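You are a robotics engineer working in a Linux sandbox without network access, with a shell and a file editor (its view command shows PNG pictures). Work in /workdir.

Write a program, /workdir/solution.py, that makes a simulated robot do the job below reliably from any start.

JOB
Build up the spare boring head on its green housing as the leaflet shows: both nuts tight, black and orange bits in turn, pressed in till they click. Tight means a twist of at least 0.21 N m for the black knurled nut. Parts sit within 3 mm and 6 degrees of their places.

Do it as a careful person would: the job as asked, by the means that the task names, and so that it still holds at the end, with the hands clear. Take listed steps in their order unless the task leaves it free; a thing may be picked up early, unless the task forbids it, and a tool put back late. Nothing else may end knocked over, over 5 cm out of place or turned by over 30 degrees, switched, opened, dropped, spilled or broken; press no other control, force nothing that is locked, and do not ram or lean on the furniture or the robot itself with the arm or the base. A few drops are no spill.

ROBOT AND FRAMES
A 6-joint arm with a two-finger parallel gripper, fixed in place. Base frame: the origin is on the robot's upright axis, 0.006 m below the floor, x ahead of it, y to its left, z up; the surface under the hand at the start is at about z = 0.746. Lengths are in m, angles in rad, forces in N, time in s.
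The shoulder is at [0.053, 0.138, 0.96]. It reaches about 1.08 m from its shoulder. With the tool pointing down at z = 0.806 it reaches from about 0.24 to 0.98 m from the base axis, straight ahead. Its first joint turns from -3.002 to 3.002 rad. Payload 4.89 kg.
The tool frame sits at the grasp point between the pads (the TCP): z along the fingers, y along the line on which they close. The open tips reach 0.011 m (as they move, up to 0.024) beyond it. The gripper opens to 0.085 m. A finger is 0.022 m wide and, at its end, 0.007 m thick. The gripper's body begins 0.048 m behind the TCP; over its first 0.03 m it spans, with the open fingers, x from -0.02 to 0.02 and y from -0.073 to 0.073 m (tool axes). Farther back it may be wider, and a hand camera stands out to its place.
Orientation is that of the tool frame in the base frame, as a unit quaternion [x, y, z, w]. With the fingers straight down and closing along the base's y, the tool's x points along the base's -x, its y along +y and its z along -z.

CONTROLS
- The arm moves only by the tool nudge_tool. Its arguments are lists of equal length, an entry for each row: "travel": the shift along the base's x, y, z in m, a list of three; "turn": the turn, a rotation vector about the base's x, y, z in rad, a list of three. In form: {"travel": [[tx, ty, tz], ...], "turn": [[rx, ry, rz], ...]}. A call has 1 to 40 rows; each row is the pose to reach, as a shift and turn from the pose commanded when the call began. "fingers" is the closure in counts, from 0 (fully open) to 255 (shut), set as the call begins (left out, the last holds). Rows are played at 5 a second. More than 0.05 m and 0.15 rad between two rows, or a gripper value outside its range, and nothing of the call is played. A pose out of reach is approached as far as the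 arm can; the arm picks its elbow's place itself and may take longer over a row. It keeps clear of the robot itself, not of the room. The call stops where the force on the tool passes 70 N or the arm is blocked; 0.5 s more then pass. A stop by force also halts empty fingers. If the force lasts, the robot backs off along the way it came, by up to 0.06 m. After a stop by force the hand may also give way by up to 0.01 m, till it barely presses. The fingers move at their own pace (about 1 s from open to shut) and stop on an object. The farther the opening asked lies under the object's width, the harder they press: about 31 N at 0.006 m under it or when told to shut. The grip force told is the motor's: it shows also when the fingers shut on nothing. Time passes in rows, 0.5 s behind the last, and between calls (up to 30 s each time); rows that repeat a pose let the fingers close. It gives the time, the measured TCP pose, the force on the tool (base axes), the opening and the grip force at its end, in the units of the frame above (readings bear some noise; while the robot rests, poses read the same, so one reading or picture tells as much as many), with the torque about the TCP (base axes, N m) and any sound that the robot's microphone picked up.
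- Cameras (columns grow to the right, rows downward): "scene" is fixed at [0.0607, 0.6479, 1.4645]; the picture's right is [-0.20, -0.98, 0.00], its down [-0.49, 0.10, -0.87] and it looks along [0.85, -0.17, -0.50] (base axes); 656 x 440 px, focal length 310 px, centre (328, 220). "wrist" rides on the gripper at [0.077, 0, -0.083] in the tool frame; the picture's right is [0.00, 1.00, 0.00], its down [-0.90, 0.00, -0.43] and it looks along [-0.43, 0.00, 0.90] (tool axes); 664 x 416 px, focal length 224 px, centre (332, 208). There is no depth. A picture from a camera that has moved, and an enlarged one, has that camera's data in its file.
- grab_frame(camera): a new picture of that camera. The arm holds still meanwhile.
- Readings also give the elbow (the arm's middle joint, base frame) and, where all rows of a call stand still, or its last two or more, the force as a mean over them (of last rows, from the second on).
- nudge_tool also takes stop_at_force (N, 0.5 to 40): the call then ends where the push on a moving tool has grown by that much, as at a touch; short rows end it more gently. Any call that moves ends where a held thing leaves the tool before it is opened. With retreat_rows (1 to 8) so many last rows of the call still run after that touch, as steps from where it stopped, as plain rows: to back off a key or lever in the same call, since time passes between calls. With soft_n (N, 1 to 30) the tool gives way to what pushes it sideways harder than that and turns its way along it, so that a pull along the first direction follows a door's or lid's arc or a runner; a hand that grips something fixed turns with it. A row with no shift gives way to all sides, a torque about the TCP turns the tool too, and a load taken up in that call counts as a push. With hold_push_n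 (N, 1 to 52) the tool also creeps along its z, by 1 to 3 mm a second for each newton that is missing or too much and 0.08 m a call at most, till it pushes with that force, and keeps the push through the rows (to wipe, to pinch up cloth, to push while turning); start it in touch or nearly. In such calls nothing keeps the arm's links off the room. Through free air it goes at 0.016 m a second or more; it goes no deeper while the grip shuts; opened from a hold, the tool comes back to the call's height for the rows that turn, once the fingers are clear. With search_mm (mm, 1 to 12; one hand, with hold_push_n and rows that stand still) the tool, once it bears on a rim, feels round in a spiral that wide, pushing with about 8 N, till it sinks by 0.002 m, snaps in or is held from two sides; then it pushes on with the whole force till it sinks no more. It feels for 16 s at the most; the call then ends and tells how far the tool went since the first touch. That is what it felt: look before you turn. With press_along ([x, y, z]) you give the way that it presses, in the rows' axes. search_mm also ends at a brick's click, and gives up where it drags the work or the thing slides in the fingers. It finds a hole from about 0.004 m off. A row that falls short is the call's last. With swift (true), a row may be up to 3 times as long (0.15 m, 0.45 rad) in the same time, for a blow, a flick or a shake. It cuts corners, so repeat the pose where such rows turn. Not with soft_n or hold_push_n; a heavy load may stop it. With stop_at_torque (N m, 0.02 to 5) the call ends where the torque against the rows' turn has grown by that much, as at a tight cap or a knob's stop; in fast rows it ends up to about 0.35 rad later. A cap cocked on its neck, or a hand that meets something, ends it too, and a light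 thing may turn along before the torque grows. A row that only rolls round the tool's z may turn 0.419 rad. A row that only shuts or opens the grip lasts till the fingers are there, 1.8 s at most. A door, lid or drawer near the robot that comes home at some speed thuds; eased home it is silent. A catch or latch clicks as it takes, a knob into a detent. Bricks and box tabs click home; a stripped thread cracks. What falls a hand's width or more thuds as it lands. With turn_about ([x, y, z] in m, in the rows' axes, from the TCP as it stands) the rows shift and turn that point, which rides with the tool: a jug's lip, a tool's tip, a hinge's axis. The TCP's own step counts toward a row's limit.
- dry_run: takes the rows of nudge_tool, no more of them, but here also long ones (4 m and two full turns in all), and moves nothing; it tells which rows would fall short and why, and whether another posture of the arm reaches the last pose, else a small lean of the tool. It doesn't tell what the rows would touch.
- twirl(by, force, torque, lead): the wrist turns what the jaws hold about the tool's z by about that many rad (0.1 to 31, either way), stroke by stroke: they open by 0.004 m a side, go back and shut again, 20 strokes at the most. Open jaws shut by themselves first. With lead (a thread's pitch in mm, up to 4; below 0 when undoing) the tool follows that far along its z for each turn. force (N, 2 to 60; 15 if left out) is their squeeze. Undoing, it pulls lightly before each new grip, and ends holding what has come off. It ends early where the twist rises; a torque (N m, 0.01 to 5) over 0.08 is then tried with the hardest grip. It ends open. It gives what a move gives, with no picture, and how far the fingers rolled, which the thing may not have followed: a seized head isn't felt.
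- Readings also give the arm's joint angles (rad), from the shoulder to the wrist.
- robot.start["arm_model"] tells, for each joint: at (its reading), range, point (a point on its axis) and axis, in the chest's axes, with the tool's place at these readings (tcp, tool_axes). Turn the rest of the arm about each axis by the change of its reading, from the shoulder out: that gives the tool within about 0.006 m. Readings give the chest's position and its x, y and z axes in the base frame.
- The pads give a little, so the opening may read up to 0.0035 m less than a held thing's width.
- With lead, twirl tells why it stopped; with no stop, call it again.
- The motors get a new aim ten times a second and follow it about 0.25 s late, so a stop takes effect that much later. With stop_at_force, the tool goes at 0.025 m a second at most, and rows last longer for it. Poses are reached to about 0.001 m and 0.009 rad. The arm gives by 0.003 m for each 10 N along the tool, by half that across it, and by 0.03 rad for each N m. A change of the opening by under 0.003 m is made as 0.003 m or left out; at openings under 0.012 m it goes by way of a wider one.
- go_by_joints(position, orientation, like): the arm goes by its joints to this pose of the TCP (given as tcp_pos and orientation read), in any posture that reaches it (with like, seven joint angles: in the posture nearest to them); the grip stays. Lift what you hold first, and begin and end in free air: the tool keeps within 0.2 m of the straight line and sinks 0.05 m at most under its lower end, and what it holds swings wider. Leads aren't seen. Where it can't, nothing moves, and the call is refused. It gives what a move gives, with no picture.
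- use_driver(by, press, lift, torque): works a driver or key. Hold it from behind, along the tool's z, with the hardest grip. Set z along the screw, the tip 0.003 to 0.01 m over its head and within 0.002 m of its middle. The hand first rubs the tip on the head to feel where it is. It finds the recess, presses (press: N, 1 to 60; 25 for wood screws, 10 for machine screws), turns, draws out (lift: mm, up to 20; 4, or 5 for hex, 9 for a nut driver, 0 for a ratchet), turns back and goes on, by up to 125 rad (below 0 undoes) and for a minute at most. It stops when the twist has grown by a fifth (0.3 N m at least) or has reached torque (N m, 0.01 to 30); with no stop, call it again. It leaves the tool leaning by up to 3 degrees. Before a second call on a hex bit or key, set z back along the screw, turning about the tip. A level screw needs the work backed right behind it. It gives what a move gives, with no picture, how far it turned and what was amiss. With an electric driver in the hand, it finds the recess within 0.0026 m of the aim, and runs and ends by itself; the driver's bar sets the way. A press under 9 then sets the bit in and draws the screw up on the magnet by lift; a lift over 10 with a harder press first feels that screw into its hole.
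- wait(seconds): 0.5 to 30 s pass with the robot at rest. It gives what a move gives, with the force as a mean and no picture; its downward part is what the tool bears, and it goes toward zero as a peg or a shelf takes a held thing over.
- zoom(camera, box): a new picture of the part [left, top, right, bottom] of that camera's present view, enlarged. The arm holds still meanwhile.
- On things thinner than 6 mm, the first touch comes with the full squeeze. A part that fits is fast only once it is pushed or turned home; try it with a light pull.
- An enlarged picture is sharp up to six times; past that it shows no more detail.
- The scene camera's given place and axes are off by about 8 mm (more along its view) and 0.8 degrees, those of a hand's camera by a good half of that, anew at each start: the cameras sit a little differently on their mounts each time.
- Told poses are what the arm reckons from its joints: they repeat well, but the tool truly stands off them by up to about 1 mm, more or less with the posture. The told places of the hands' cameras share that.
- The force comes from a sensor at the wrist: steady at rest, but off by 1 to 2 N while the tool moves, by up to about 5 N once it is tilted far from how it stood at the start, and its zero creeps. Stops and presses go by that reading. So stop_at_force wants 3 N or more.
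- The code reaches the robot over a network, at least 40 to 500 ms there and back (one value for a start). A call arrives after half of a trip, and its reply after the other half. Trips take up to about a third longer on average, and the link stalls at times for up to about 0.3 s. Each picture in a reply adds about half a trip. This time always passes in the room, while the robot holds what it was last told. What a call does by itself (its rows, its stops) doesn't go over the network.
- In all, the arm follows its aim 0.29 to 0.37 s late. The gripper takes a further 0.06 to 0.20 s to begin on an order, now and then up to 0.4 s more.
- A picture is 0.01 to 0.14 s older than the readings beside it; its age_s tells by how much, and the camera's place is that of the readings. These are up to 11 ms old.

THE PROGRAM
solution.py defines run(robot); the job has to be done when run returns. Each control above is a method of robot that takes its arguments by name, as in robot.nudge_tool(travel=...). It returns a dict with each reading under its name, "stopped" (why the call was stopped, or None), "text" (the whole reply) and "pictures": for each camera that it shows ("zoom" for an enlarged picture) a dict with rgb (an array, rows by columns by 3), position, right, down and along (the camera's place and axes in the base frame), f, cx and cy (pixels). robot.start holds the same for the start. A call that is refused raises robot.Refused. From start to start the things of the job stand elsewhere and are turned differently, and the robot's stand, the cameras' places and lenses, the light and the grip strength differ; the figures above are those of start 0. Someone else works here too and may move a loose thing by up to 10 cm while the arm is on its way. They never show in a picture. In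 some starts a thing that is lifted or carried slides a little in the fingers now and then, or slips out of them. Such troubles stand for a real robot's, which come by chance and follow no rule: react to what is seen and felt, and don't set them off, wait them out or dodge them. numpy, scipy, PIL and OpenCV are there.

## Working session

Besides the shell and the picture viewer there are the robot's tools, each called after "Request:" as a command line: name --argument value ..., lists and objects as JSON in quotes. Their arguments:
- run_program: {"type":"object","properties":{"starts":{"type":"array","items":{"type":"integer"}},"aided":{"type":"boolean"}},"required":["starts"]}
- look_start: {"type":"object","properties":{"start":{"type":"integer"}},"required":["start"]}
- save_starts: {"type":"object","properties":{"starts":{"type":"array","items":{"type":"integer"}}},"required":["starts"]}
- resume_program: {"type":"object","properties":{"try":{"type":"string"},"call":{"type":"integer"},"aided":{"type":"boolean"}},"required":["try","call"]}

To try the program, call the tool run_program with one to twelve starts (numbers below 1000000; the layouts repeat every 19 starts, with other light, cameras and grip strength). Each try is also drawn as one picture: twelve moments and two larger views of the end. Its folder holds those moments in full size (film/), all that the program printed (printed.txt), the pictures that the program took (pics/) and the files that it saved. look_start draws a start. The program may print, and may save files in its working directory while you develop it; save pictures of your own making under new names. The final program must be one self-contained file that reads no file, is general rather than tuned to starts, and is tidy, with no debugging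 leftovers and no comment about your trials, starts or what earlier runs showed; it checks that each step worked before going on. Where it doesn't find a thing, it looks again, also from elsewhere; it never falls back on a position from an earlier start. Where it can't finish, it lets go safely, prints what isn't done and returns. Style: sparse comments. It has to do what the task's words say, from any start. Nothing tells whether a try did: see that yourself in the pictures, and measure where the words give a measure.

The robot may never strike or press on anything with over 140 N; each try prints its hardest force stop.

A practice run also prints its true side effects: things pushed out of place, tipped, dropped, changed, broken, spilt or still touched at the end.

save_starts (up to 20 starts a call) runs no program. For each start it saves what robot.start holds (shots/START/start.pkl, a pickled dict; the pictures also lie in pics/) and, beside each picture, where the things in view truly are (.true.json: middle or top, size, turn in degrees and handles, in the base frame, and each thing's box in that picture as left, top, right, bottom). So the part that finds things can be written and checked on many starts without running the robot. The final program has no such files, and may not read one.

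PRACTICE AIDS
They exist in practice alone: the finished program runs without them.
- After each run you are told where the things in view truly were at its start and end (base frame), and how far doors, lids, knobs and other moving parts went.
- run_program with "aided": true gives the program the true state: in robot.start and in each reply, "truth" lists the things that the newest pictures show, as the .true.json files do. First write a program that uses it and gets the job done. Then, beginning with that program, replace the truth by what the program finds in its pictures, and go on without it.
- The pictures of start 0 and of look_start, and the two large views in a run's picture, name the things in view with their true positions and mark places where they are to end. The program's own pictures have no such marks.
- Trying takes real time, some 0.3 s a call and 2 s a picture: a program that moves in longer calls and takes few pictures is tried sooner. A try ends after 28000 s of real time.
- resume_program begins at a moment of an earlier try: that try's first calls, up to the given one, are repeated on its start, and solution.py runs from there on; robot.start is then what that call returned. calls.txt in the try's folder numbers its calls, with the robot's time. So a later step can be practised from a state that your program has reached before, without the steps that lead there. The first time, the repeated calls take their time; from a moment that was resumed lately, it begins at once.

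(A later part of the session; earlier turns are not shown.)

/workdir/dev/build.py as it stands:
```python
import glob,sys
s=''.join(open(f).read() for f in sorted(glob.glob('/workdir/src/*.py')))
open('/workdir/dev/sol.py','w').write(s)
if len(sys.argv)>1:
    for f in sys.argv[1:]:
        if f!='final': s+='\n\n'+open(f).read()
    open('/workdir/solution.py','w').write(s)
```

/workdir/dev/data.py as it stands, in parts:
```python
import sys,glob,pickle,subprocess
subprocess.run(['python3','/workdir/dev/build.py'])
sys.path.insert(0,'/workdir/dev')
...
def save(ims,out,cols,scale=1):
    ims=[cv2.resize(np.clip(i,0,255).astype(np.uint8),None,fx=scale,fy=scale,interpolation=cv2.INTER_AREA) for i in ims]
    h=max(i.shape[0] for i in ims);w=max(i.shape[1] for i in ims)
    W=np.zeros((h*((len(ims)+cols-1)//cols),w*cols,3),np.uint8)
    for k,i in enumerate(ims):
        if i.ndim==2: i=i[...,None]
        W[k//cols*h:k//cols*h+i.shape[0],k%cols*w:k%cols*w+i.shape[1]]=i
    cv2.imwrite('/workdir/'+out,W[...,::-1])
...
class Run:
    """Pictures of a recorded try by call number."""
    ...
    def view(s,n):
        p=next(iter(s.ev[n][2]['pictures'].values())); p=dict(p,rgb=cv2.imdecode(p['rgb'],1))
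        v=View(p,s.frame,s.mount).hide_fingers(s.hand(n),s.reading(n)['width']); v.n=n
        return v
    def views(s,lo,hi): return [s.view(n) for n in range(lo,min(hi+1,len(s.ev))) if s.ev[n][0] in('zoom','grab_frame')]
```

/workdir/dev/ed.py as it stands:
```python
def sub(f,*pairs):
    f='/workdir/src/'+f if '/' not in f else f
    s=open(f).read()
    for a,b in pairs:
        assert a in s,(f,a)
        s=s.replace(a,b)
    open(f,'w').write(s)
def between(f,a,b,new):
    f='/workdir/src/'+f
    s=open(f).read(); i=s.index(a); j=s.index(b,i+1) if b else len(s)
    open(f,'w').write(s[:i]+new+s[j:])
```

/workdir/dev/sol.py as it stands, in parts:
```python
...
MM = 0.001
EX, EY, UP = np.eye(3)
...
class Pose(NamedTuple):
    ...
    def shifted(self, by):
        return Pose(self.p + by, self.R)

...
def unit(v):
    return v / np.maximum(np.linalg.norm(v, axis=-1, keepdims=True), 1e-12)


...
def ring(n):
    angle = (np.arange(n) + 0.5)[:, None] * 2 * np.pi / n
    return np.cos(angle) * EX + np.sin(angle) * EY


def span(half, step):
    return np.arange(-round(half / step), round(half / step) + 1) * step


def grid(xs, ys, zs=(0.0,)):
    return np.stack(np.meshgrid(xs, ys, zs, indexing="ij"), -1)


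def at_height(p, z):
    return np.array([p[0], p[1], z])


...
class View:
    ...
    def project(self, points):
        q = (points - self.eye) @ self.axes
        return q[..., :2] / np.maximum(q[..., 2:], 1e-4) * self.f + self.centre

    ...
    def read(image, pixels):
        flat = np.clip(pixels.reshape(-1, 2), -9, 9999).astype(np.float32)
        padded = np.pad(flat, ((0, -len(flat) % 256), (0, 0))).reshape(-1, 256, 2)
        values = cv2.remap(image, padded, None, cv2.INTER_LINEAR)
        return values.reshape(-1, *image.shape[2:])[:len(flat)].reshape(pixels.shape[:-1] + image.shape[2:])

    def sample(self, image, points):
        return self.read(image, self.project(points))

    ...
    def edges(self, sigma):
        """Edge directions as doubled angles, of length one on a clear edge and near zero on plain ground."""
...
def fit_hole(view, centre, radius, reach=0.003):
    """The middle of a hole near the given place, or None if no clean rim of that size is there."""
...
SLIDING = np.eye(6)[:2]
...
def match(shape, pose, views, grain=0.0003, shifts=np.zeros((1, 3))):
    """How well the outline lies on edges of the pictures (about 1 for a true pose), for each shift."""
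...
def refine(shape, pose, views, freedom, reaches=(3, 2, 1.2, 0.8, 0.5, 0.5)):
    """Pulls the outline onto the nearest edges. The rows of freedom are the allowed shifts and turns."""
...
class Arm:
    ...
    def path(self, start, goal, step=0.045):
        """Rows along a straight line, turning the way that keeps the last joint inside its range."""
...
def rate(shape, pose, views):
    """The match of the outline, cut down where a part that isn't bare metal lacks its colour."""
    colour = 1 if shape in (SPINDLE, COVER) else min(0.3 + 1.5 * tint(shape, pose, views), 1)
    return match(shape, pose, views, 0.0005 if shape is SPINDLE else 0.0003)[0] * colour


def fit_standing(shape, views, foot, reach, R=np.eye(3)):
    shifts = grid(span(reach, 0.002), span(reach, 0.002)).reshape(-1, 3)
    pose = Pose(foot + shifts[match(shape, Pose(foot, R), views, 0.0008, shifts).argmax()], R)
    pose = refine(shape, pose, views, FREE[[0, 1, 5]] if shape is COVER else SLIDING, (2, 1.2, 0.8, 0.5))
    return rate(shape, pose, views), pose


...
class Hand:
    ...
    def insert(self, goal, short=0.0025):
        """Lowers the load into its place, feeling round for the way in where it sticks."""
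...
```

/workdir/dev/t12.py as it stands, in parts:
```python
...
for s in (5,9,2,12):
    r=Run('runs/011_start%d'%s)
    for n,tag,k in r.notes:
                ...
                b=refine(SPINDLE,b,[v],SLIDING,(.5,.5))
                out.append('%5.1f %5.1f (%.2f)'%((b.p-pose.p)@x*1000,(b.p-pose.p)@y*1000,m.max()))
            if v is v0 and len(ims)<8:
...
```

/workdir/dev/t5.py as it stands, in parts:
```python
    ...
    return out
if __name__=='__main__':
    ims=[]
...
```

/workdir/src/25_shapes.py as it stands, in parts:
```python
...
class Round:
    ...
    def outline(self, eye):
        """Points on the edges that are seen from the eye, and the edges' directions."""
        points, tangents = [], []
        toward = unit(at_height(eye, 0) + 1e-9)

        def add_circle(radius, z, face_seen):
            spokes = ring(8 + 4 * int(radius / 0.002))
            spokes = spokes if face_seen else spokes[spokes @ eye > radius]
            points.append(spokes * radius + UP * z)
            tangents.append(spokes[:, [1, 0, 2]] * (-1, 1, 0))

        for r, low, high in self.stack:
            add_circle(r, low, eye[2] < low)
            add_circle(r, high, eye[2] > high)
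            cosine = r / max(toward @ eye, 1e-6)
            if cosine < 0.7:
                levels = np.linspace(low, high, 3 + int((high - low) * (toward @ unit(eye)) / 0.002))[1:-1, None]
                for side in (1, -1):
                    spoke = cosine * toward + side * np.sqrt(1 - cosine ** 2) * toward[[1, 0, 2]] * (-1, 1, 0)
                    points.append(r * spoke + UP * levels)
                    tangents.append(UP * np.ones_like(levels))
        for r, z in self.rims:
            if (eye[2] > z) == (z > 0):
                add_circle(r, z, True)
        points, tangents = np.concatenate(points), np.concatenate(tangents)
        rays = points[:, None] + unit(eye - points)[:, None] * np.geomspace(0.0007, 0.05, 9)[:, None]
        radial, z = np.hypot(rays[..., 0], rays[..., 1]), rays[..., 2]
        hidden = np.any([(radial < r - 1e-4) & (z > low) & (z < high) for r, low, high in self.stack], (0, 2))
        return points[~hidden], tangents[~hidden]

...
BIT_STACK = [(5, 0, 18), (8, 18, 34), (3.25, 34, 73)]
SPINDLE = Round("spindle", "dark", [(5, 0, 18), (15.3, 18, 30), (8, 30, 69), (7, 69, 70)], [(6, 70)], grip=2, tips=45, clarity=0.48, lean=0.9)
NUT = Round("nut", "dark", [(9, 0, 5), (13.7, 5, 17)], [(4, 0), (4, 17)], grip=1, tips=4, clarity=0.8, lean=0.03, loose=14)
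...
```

View /workdir/a.png

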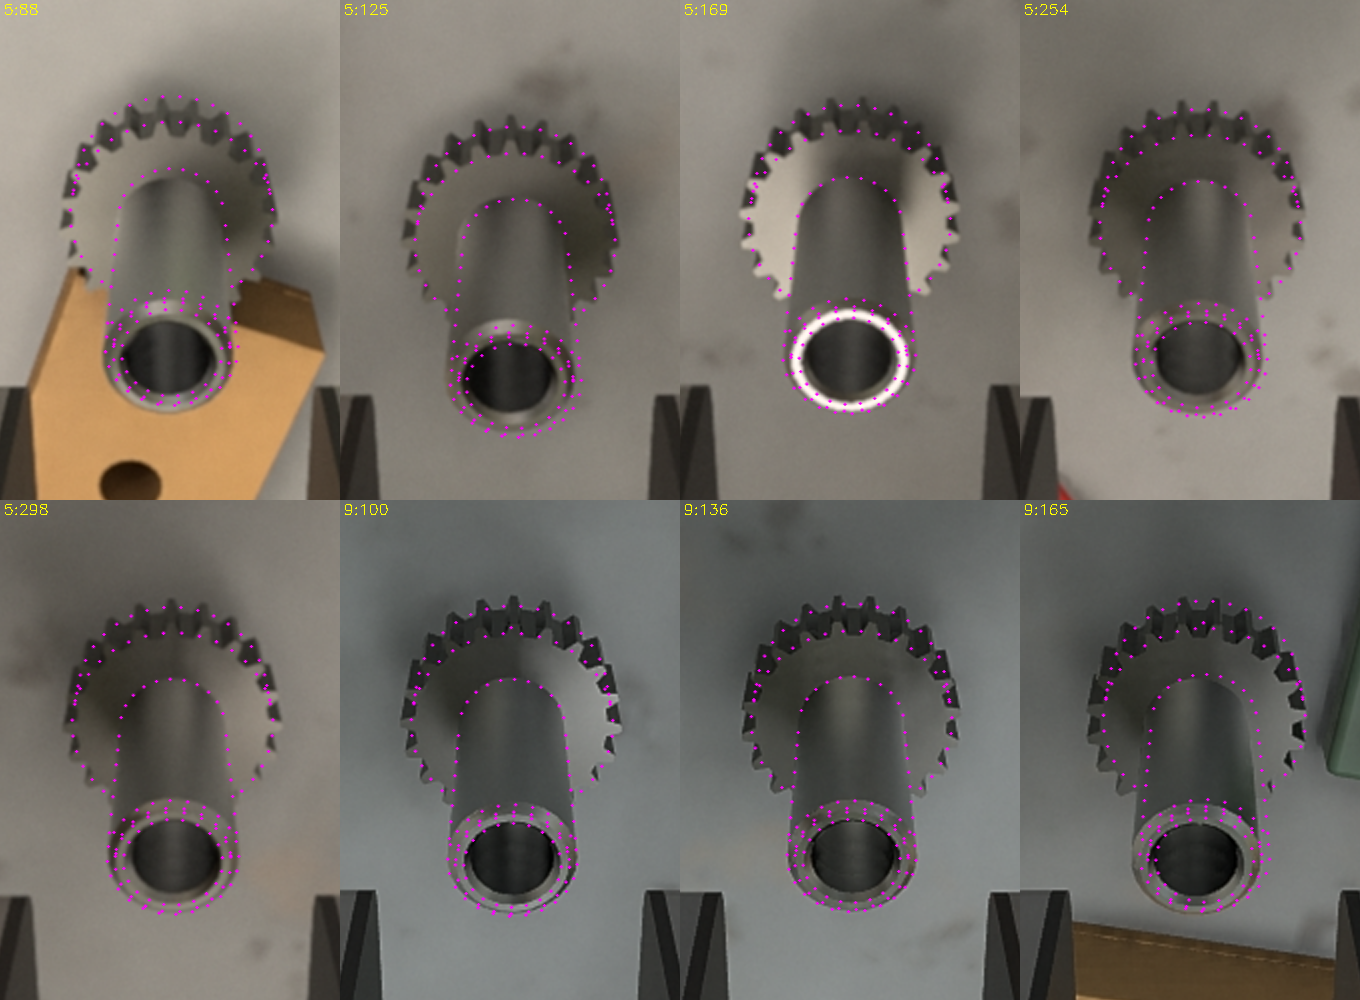

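```bash
cd /workdir && cat > dev/t13.py <<'E'
import sys; sys.path.insert(0,'/workdir/dev')
from data import *
items=[]
for s in (5,9,2,12):
    r=Run('runs/011_start%d'%s)
    for n,tag,k in r.notes:
        if tag!='load' or k['search']: continue
        g=Pose(*k['grip']); h=Pose(*k['hand']); pose=h@g
        if pose.tilt>.03 or abs(pose.p[2])>.001: continue
        items.append((s,n,Pose(at_height(pose.p,0)),h,r.views(n-14,n-1)[-1],r.view(n)))
if __name__=='__main__':
  rs=np.arange(4,9.5,.1); zs=np.arange(66,72,.1); A=0; ims=[]
  sp=ring(64)
  def circ(v,c,r):
    P=c[...,None,:]+sp*np.asarray(r)[...,None,None]; px=v.project(P); t=unit(v.project(P+1e-4*np.cross(UP,sp))-px); nx,ny=t[...,1],-t[...,0]
    e=v.read(v.edges(1),px); return (e[...,0]*(nx*nx-ny*ny)+e[...,1]*2*nx*ny).mean(-1)
  for s,n,pose,h,v0,v1 in items:
    x=unit(at_height(h.R[:,0],0)); y=h.R[:,1]; out=[]
    for v in (v0,v1):
        C=(pose.p+UP*.069+grid(span(.004,.0001),span(.004,.0001))).reshape(-1,3)
        m=(v.sample(v.grey,C[:,None]+sp*.0054)-v.sample(v.grey,C[:,None]+sp*.005)).clip(-.3,.3).mean(1)
        c=C[m.argmax()]; out.append('%5.1f %5.1f (%.2f)'%((c-pose.p)@x*1000,(c-pose.p)@y*1000,m.max()))
        f=fit_hole(v,c,.0052,.001); out.append('  None     ' if f is None else '%5.1f %5.1f'%((f-pose.p)@x*1000,(f-pose.p)@y*1000))
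        A=A+circ(v,at_height(c,0)+zs[:,None,None]*MM*UP+0*rs[:,None],rs*MM)
        if v is v1 and len(ims)<5:
            q=v.project(c).astype(int); ims.append(cv2.resize(np.pad(v.rgb,((60,60),(60,60),(0,0)))[q[1]:q[1]+120,q[0]:q[0]+120]*1.6,(400,400),interpolation=cv2.INTER_CUBIC))
    print(s,n,' | '.join(out))
  A/=2*len(items)
  i,j=np.nonzero(A==ndimage.maximum_filter(A,5)); print([(round(rs[b],1),round(zs[a],1),round(A[a,b],2)) for a,b in zip(i,j) if A[a,b]>.3])
  save(ims+[cv2.resize(A*300,(400,400),interpolation=0)],'a.png',3)
E
python3 dev/t13.py
```

```text
5 88   0.2  -0.3 (0.30) |   None      |   0.4   0.1 (0.30) |   None     
5 125  -2.8  -0.4 (0.28) |   None      |  -2.8   0.3 (0.30) |   None     
5 169   0.3  -0.6 (0.27) |  -0.5  -0.6 |   0.3   0.2 (0.29) |   None     
5 254  -0.0   1.0 (0.28) |  -0.1   1.0 |  -0.6  -0.0 (0.30) |   None     
5 298   0.2   0.3 (0.28) |   0.2   0.4 |   0.4   0.0 (0.28) |   None     
9 100   0.2  -0.4 (0.28) |   0.2  -0.4 |   0.6   0.5 (0.29) |   None     
9 136   0.3   0.1 (0.27) |   0.3   0.2 |   1.4   0.6 (0.30) |   None     
9 165  -0.0   0.8 (0.28) |  -0.0   0.8 |  -0.6   0.4 (0.29) |   None     
9 209   0.4   1.1 (0.26) |   0.3   1.2 |   0.6   0.2 (0.28) |   None     
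2 88   0.4  -0.9 (0.27) |   0.3  -1.0 |  -1.4   0.3 (0.29) |   None     
2 129  -1.3  -0.2 (0.29) |   None      |  -1.9   0.3 (0.30) |   None     
2 345  -1.5   0.5 (0.27) |  -1.5   0.6 |  -1.2  -0.1 (0.27) |   None     
2 468   0.4  -0.1 (0.27) |   0.4  -0.3 |  -0.7   0.1 (0.13) |   None     
2 659   0.2   0.2 (0.26) |   0.2   0.2 |  -0.7  -4.9 (0.08) |   None     
12 918   0.2  -0.2 (0.29) |   None      |   0.2  -0.2 (0.30) |   None     
[(np.float64(8.1), np.float64(66.5), np.float64(0.33)), (np.float64(6.8), np.float64(66.9), np.float64(0.45)), (np.float64(8.0), np.float64(68.8), np.float64(0.67)), (np.float64(5.2), np.float64(68.9), np.float64(0.87)), (np.float64(6.0), np.float64(70.2), np.float64(0.85)), (np.float64(6.8), np.float64(70.2), np.float64(0.76))]
```

View /workdir/a.png

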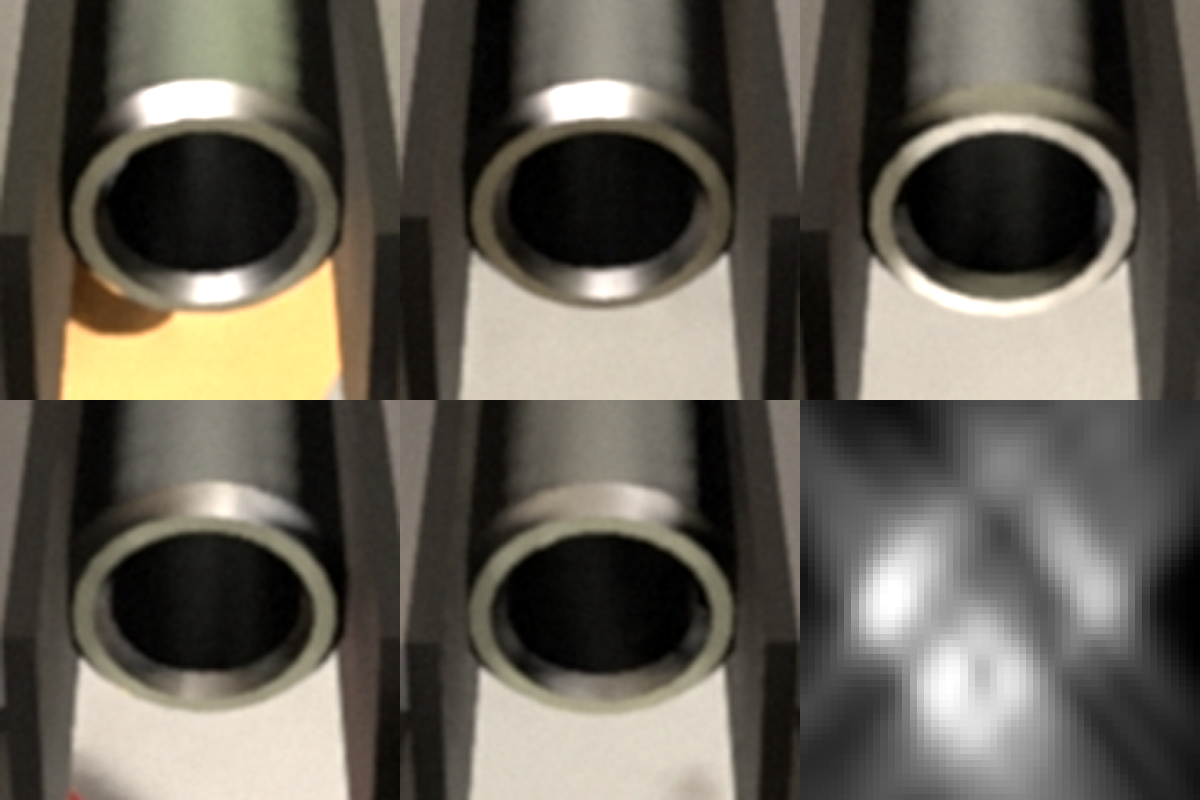

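```bash
cd /workdir && python3 - <<'E'
import sys; sys.path.insert(0,'dev')
from ed import *
sub('src/25_shapes.py',("(8, 30, 69), (7, 69, 70)], [(6, 70)]","(8, 30, 68.6), (6.8, 68.6, 70)], [(6, 70), (5.2, 68.7)]"),
("""        for r, z in self.rims:
            if (eye[2] > z) == (z > 0):
                add_circle(r, z, True)
        points, tangents = np.concatenate(points), np.concatenate(tangents)
""","""        outer = sum(map(len, points))
        for r, z in self.rims:
            if (eye[2] > z) == (z > 0):
                add_circle(r, z, True)
        points, tangents = np.concatenate(points), np.concatenate(tangents)
"""),
("        return points[~hidden], tangents[~hidden]","        hidden[outer:] = False\n        return points[~hidden], tangents[~hidden]"),
("""            add_circle(r, low, eye[2] < low)
            add_circle(r, high, eye[2] > high)
""","""            add_circle(r, high, eye[2] > high)
            if high - low < 0.002:  # a chamfer
                continue
            add_circle(r, low, eye[2] < low)
"""))
E
cat > dev/t14.py <<'E'
import sys; sys.path.insert(0,'/workdir/dev')
from t13 import *
sp=ring(64);E=[]
for s,n,pose,h,v0,v1 in items:
    x=unit(at_height(h.R[:,0],0)); y=h.R[:,1]; out=[]; v=v0
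    C=(pose.p+UP*.0687+grid(span(.004,.0001),span(.004,.0001))).reshape(-1,3)
    m=(v.sample(v.grey,C[:,None]+sp*.0054)-v.sample(v.grey,C[:,None]+sp*.005)).clip(-.3,.3).mean(1); c=C[m.argmax()]
    r0,a=fit_standing(SPINDLE,[v],pose.p+(.001,-.0007,0),.008)
    S=grid(span(.003,.00025),span(.003,.00025)).reshape(-1,3)
    m=match(SPINDLE,a,[v],.0003,S); b=a.shifted(S[m.argmax()]); b2=refine(SPINDLE,b,[v],SLIDING,(.5,.5))
    E.append([(q.p-c)@d*1000 for q in (a,b,b2) for d in (x,y)])
    print(s,n,np.round(E[-1],1),round(r0,2),round(rate(SPINDLE,b2,[v]),2))
print(np.mean(E,0).round(2),np.std(E,0).round(2))
E
python3 dev/t14.py
```

```text
5 88 [ 0.   0.  -0.1 -0.3 -0.1 -0.1] 1.02 1.02
5 125 [0.  0.2 0.1 0.7 0.  0.4] 1.0 0.99
5 169 [-0.   0.2 -0.2  0.1 -0.1  0.2] 1.13 1.14
5 254 [-0.2 -0.3  0.  -0.8 -0.1 -0.5] 0.91 0.97
5 298 [-0.1 -0.3 -0.1 -0.3 -0.1 -0.3] 0.95 0.95
9 100 [-0.1  0.3 -0.4  0.5 -0.2  0.3] 1.02 1.03
9 136 [-0.2 -0.3 -0.2 -0.3 -0.2 -0.2] 0.94 0.94
9 165 [-0.1 -0.1 -0.1 -0.1 -0.1 -0. ] 0.9 0.9
9 209 [-0.1 -0.  -0.3  0.2 -0.1  0. ] 0.92 0.92
2 88 [-0.2  0.4 -0.4 -0.1 -0.2  0. ] 0.93 0.96
2 129 [-0.1  0.1 -0.1  0.1 -0.1  0.1] 0.94 0.94
2 345 [-0.2 -0.2 -0.3  0.  -0.1 -0.1] 1.09 1.08
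2 468 [ 0.4  0.3 -0.1  0.2  0.2  0.3] 1.18 1.19
2 659 [ 0.1 -0.1 -0.2 -0.   0.1 -0.1] 1.24 1.24
12 918 [0.  0.2 0.  0.2 0.  0.2] 1.06 1.06
[-0.04  0.03 -0.16  0.   -0.07  0.02] [0.15 0.22 0.14 0.35 0.11 0.24]
```

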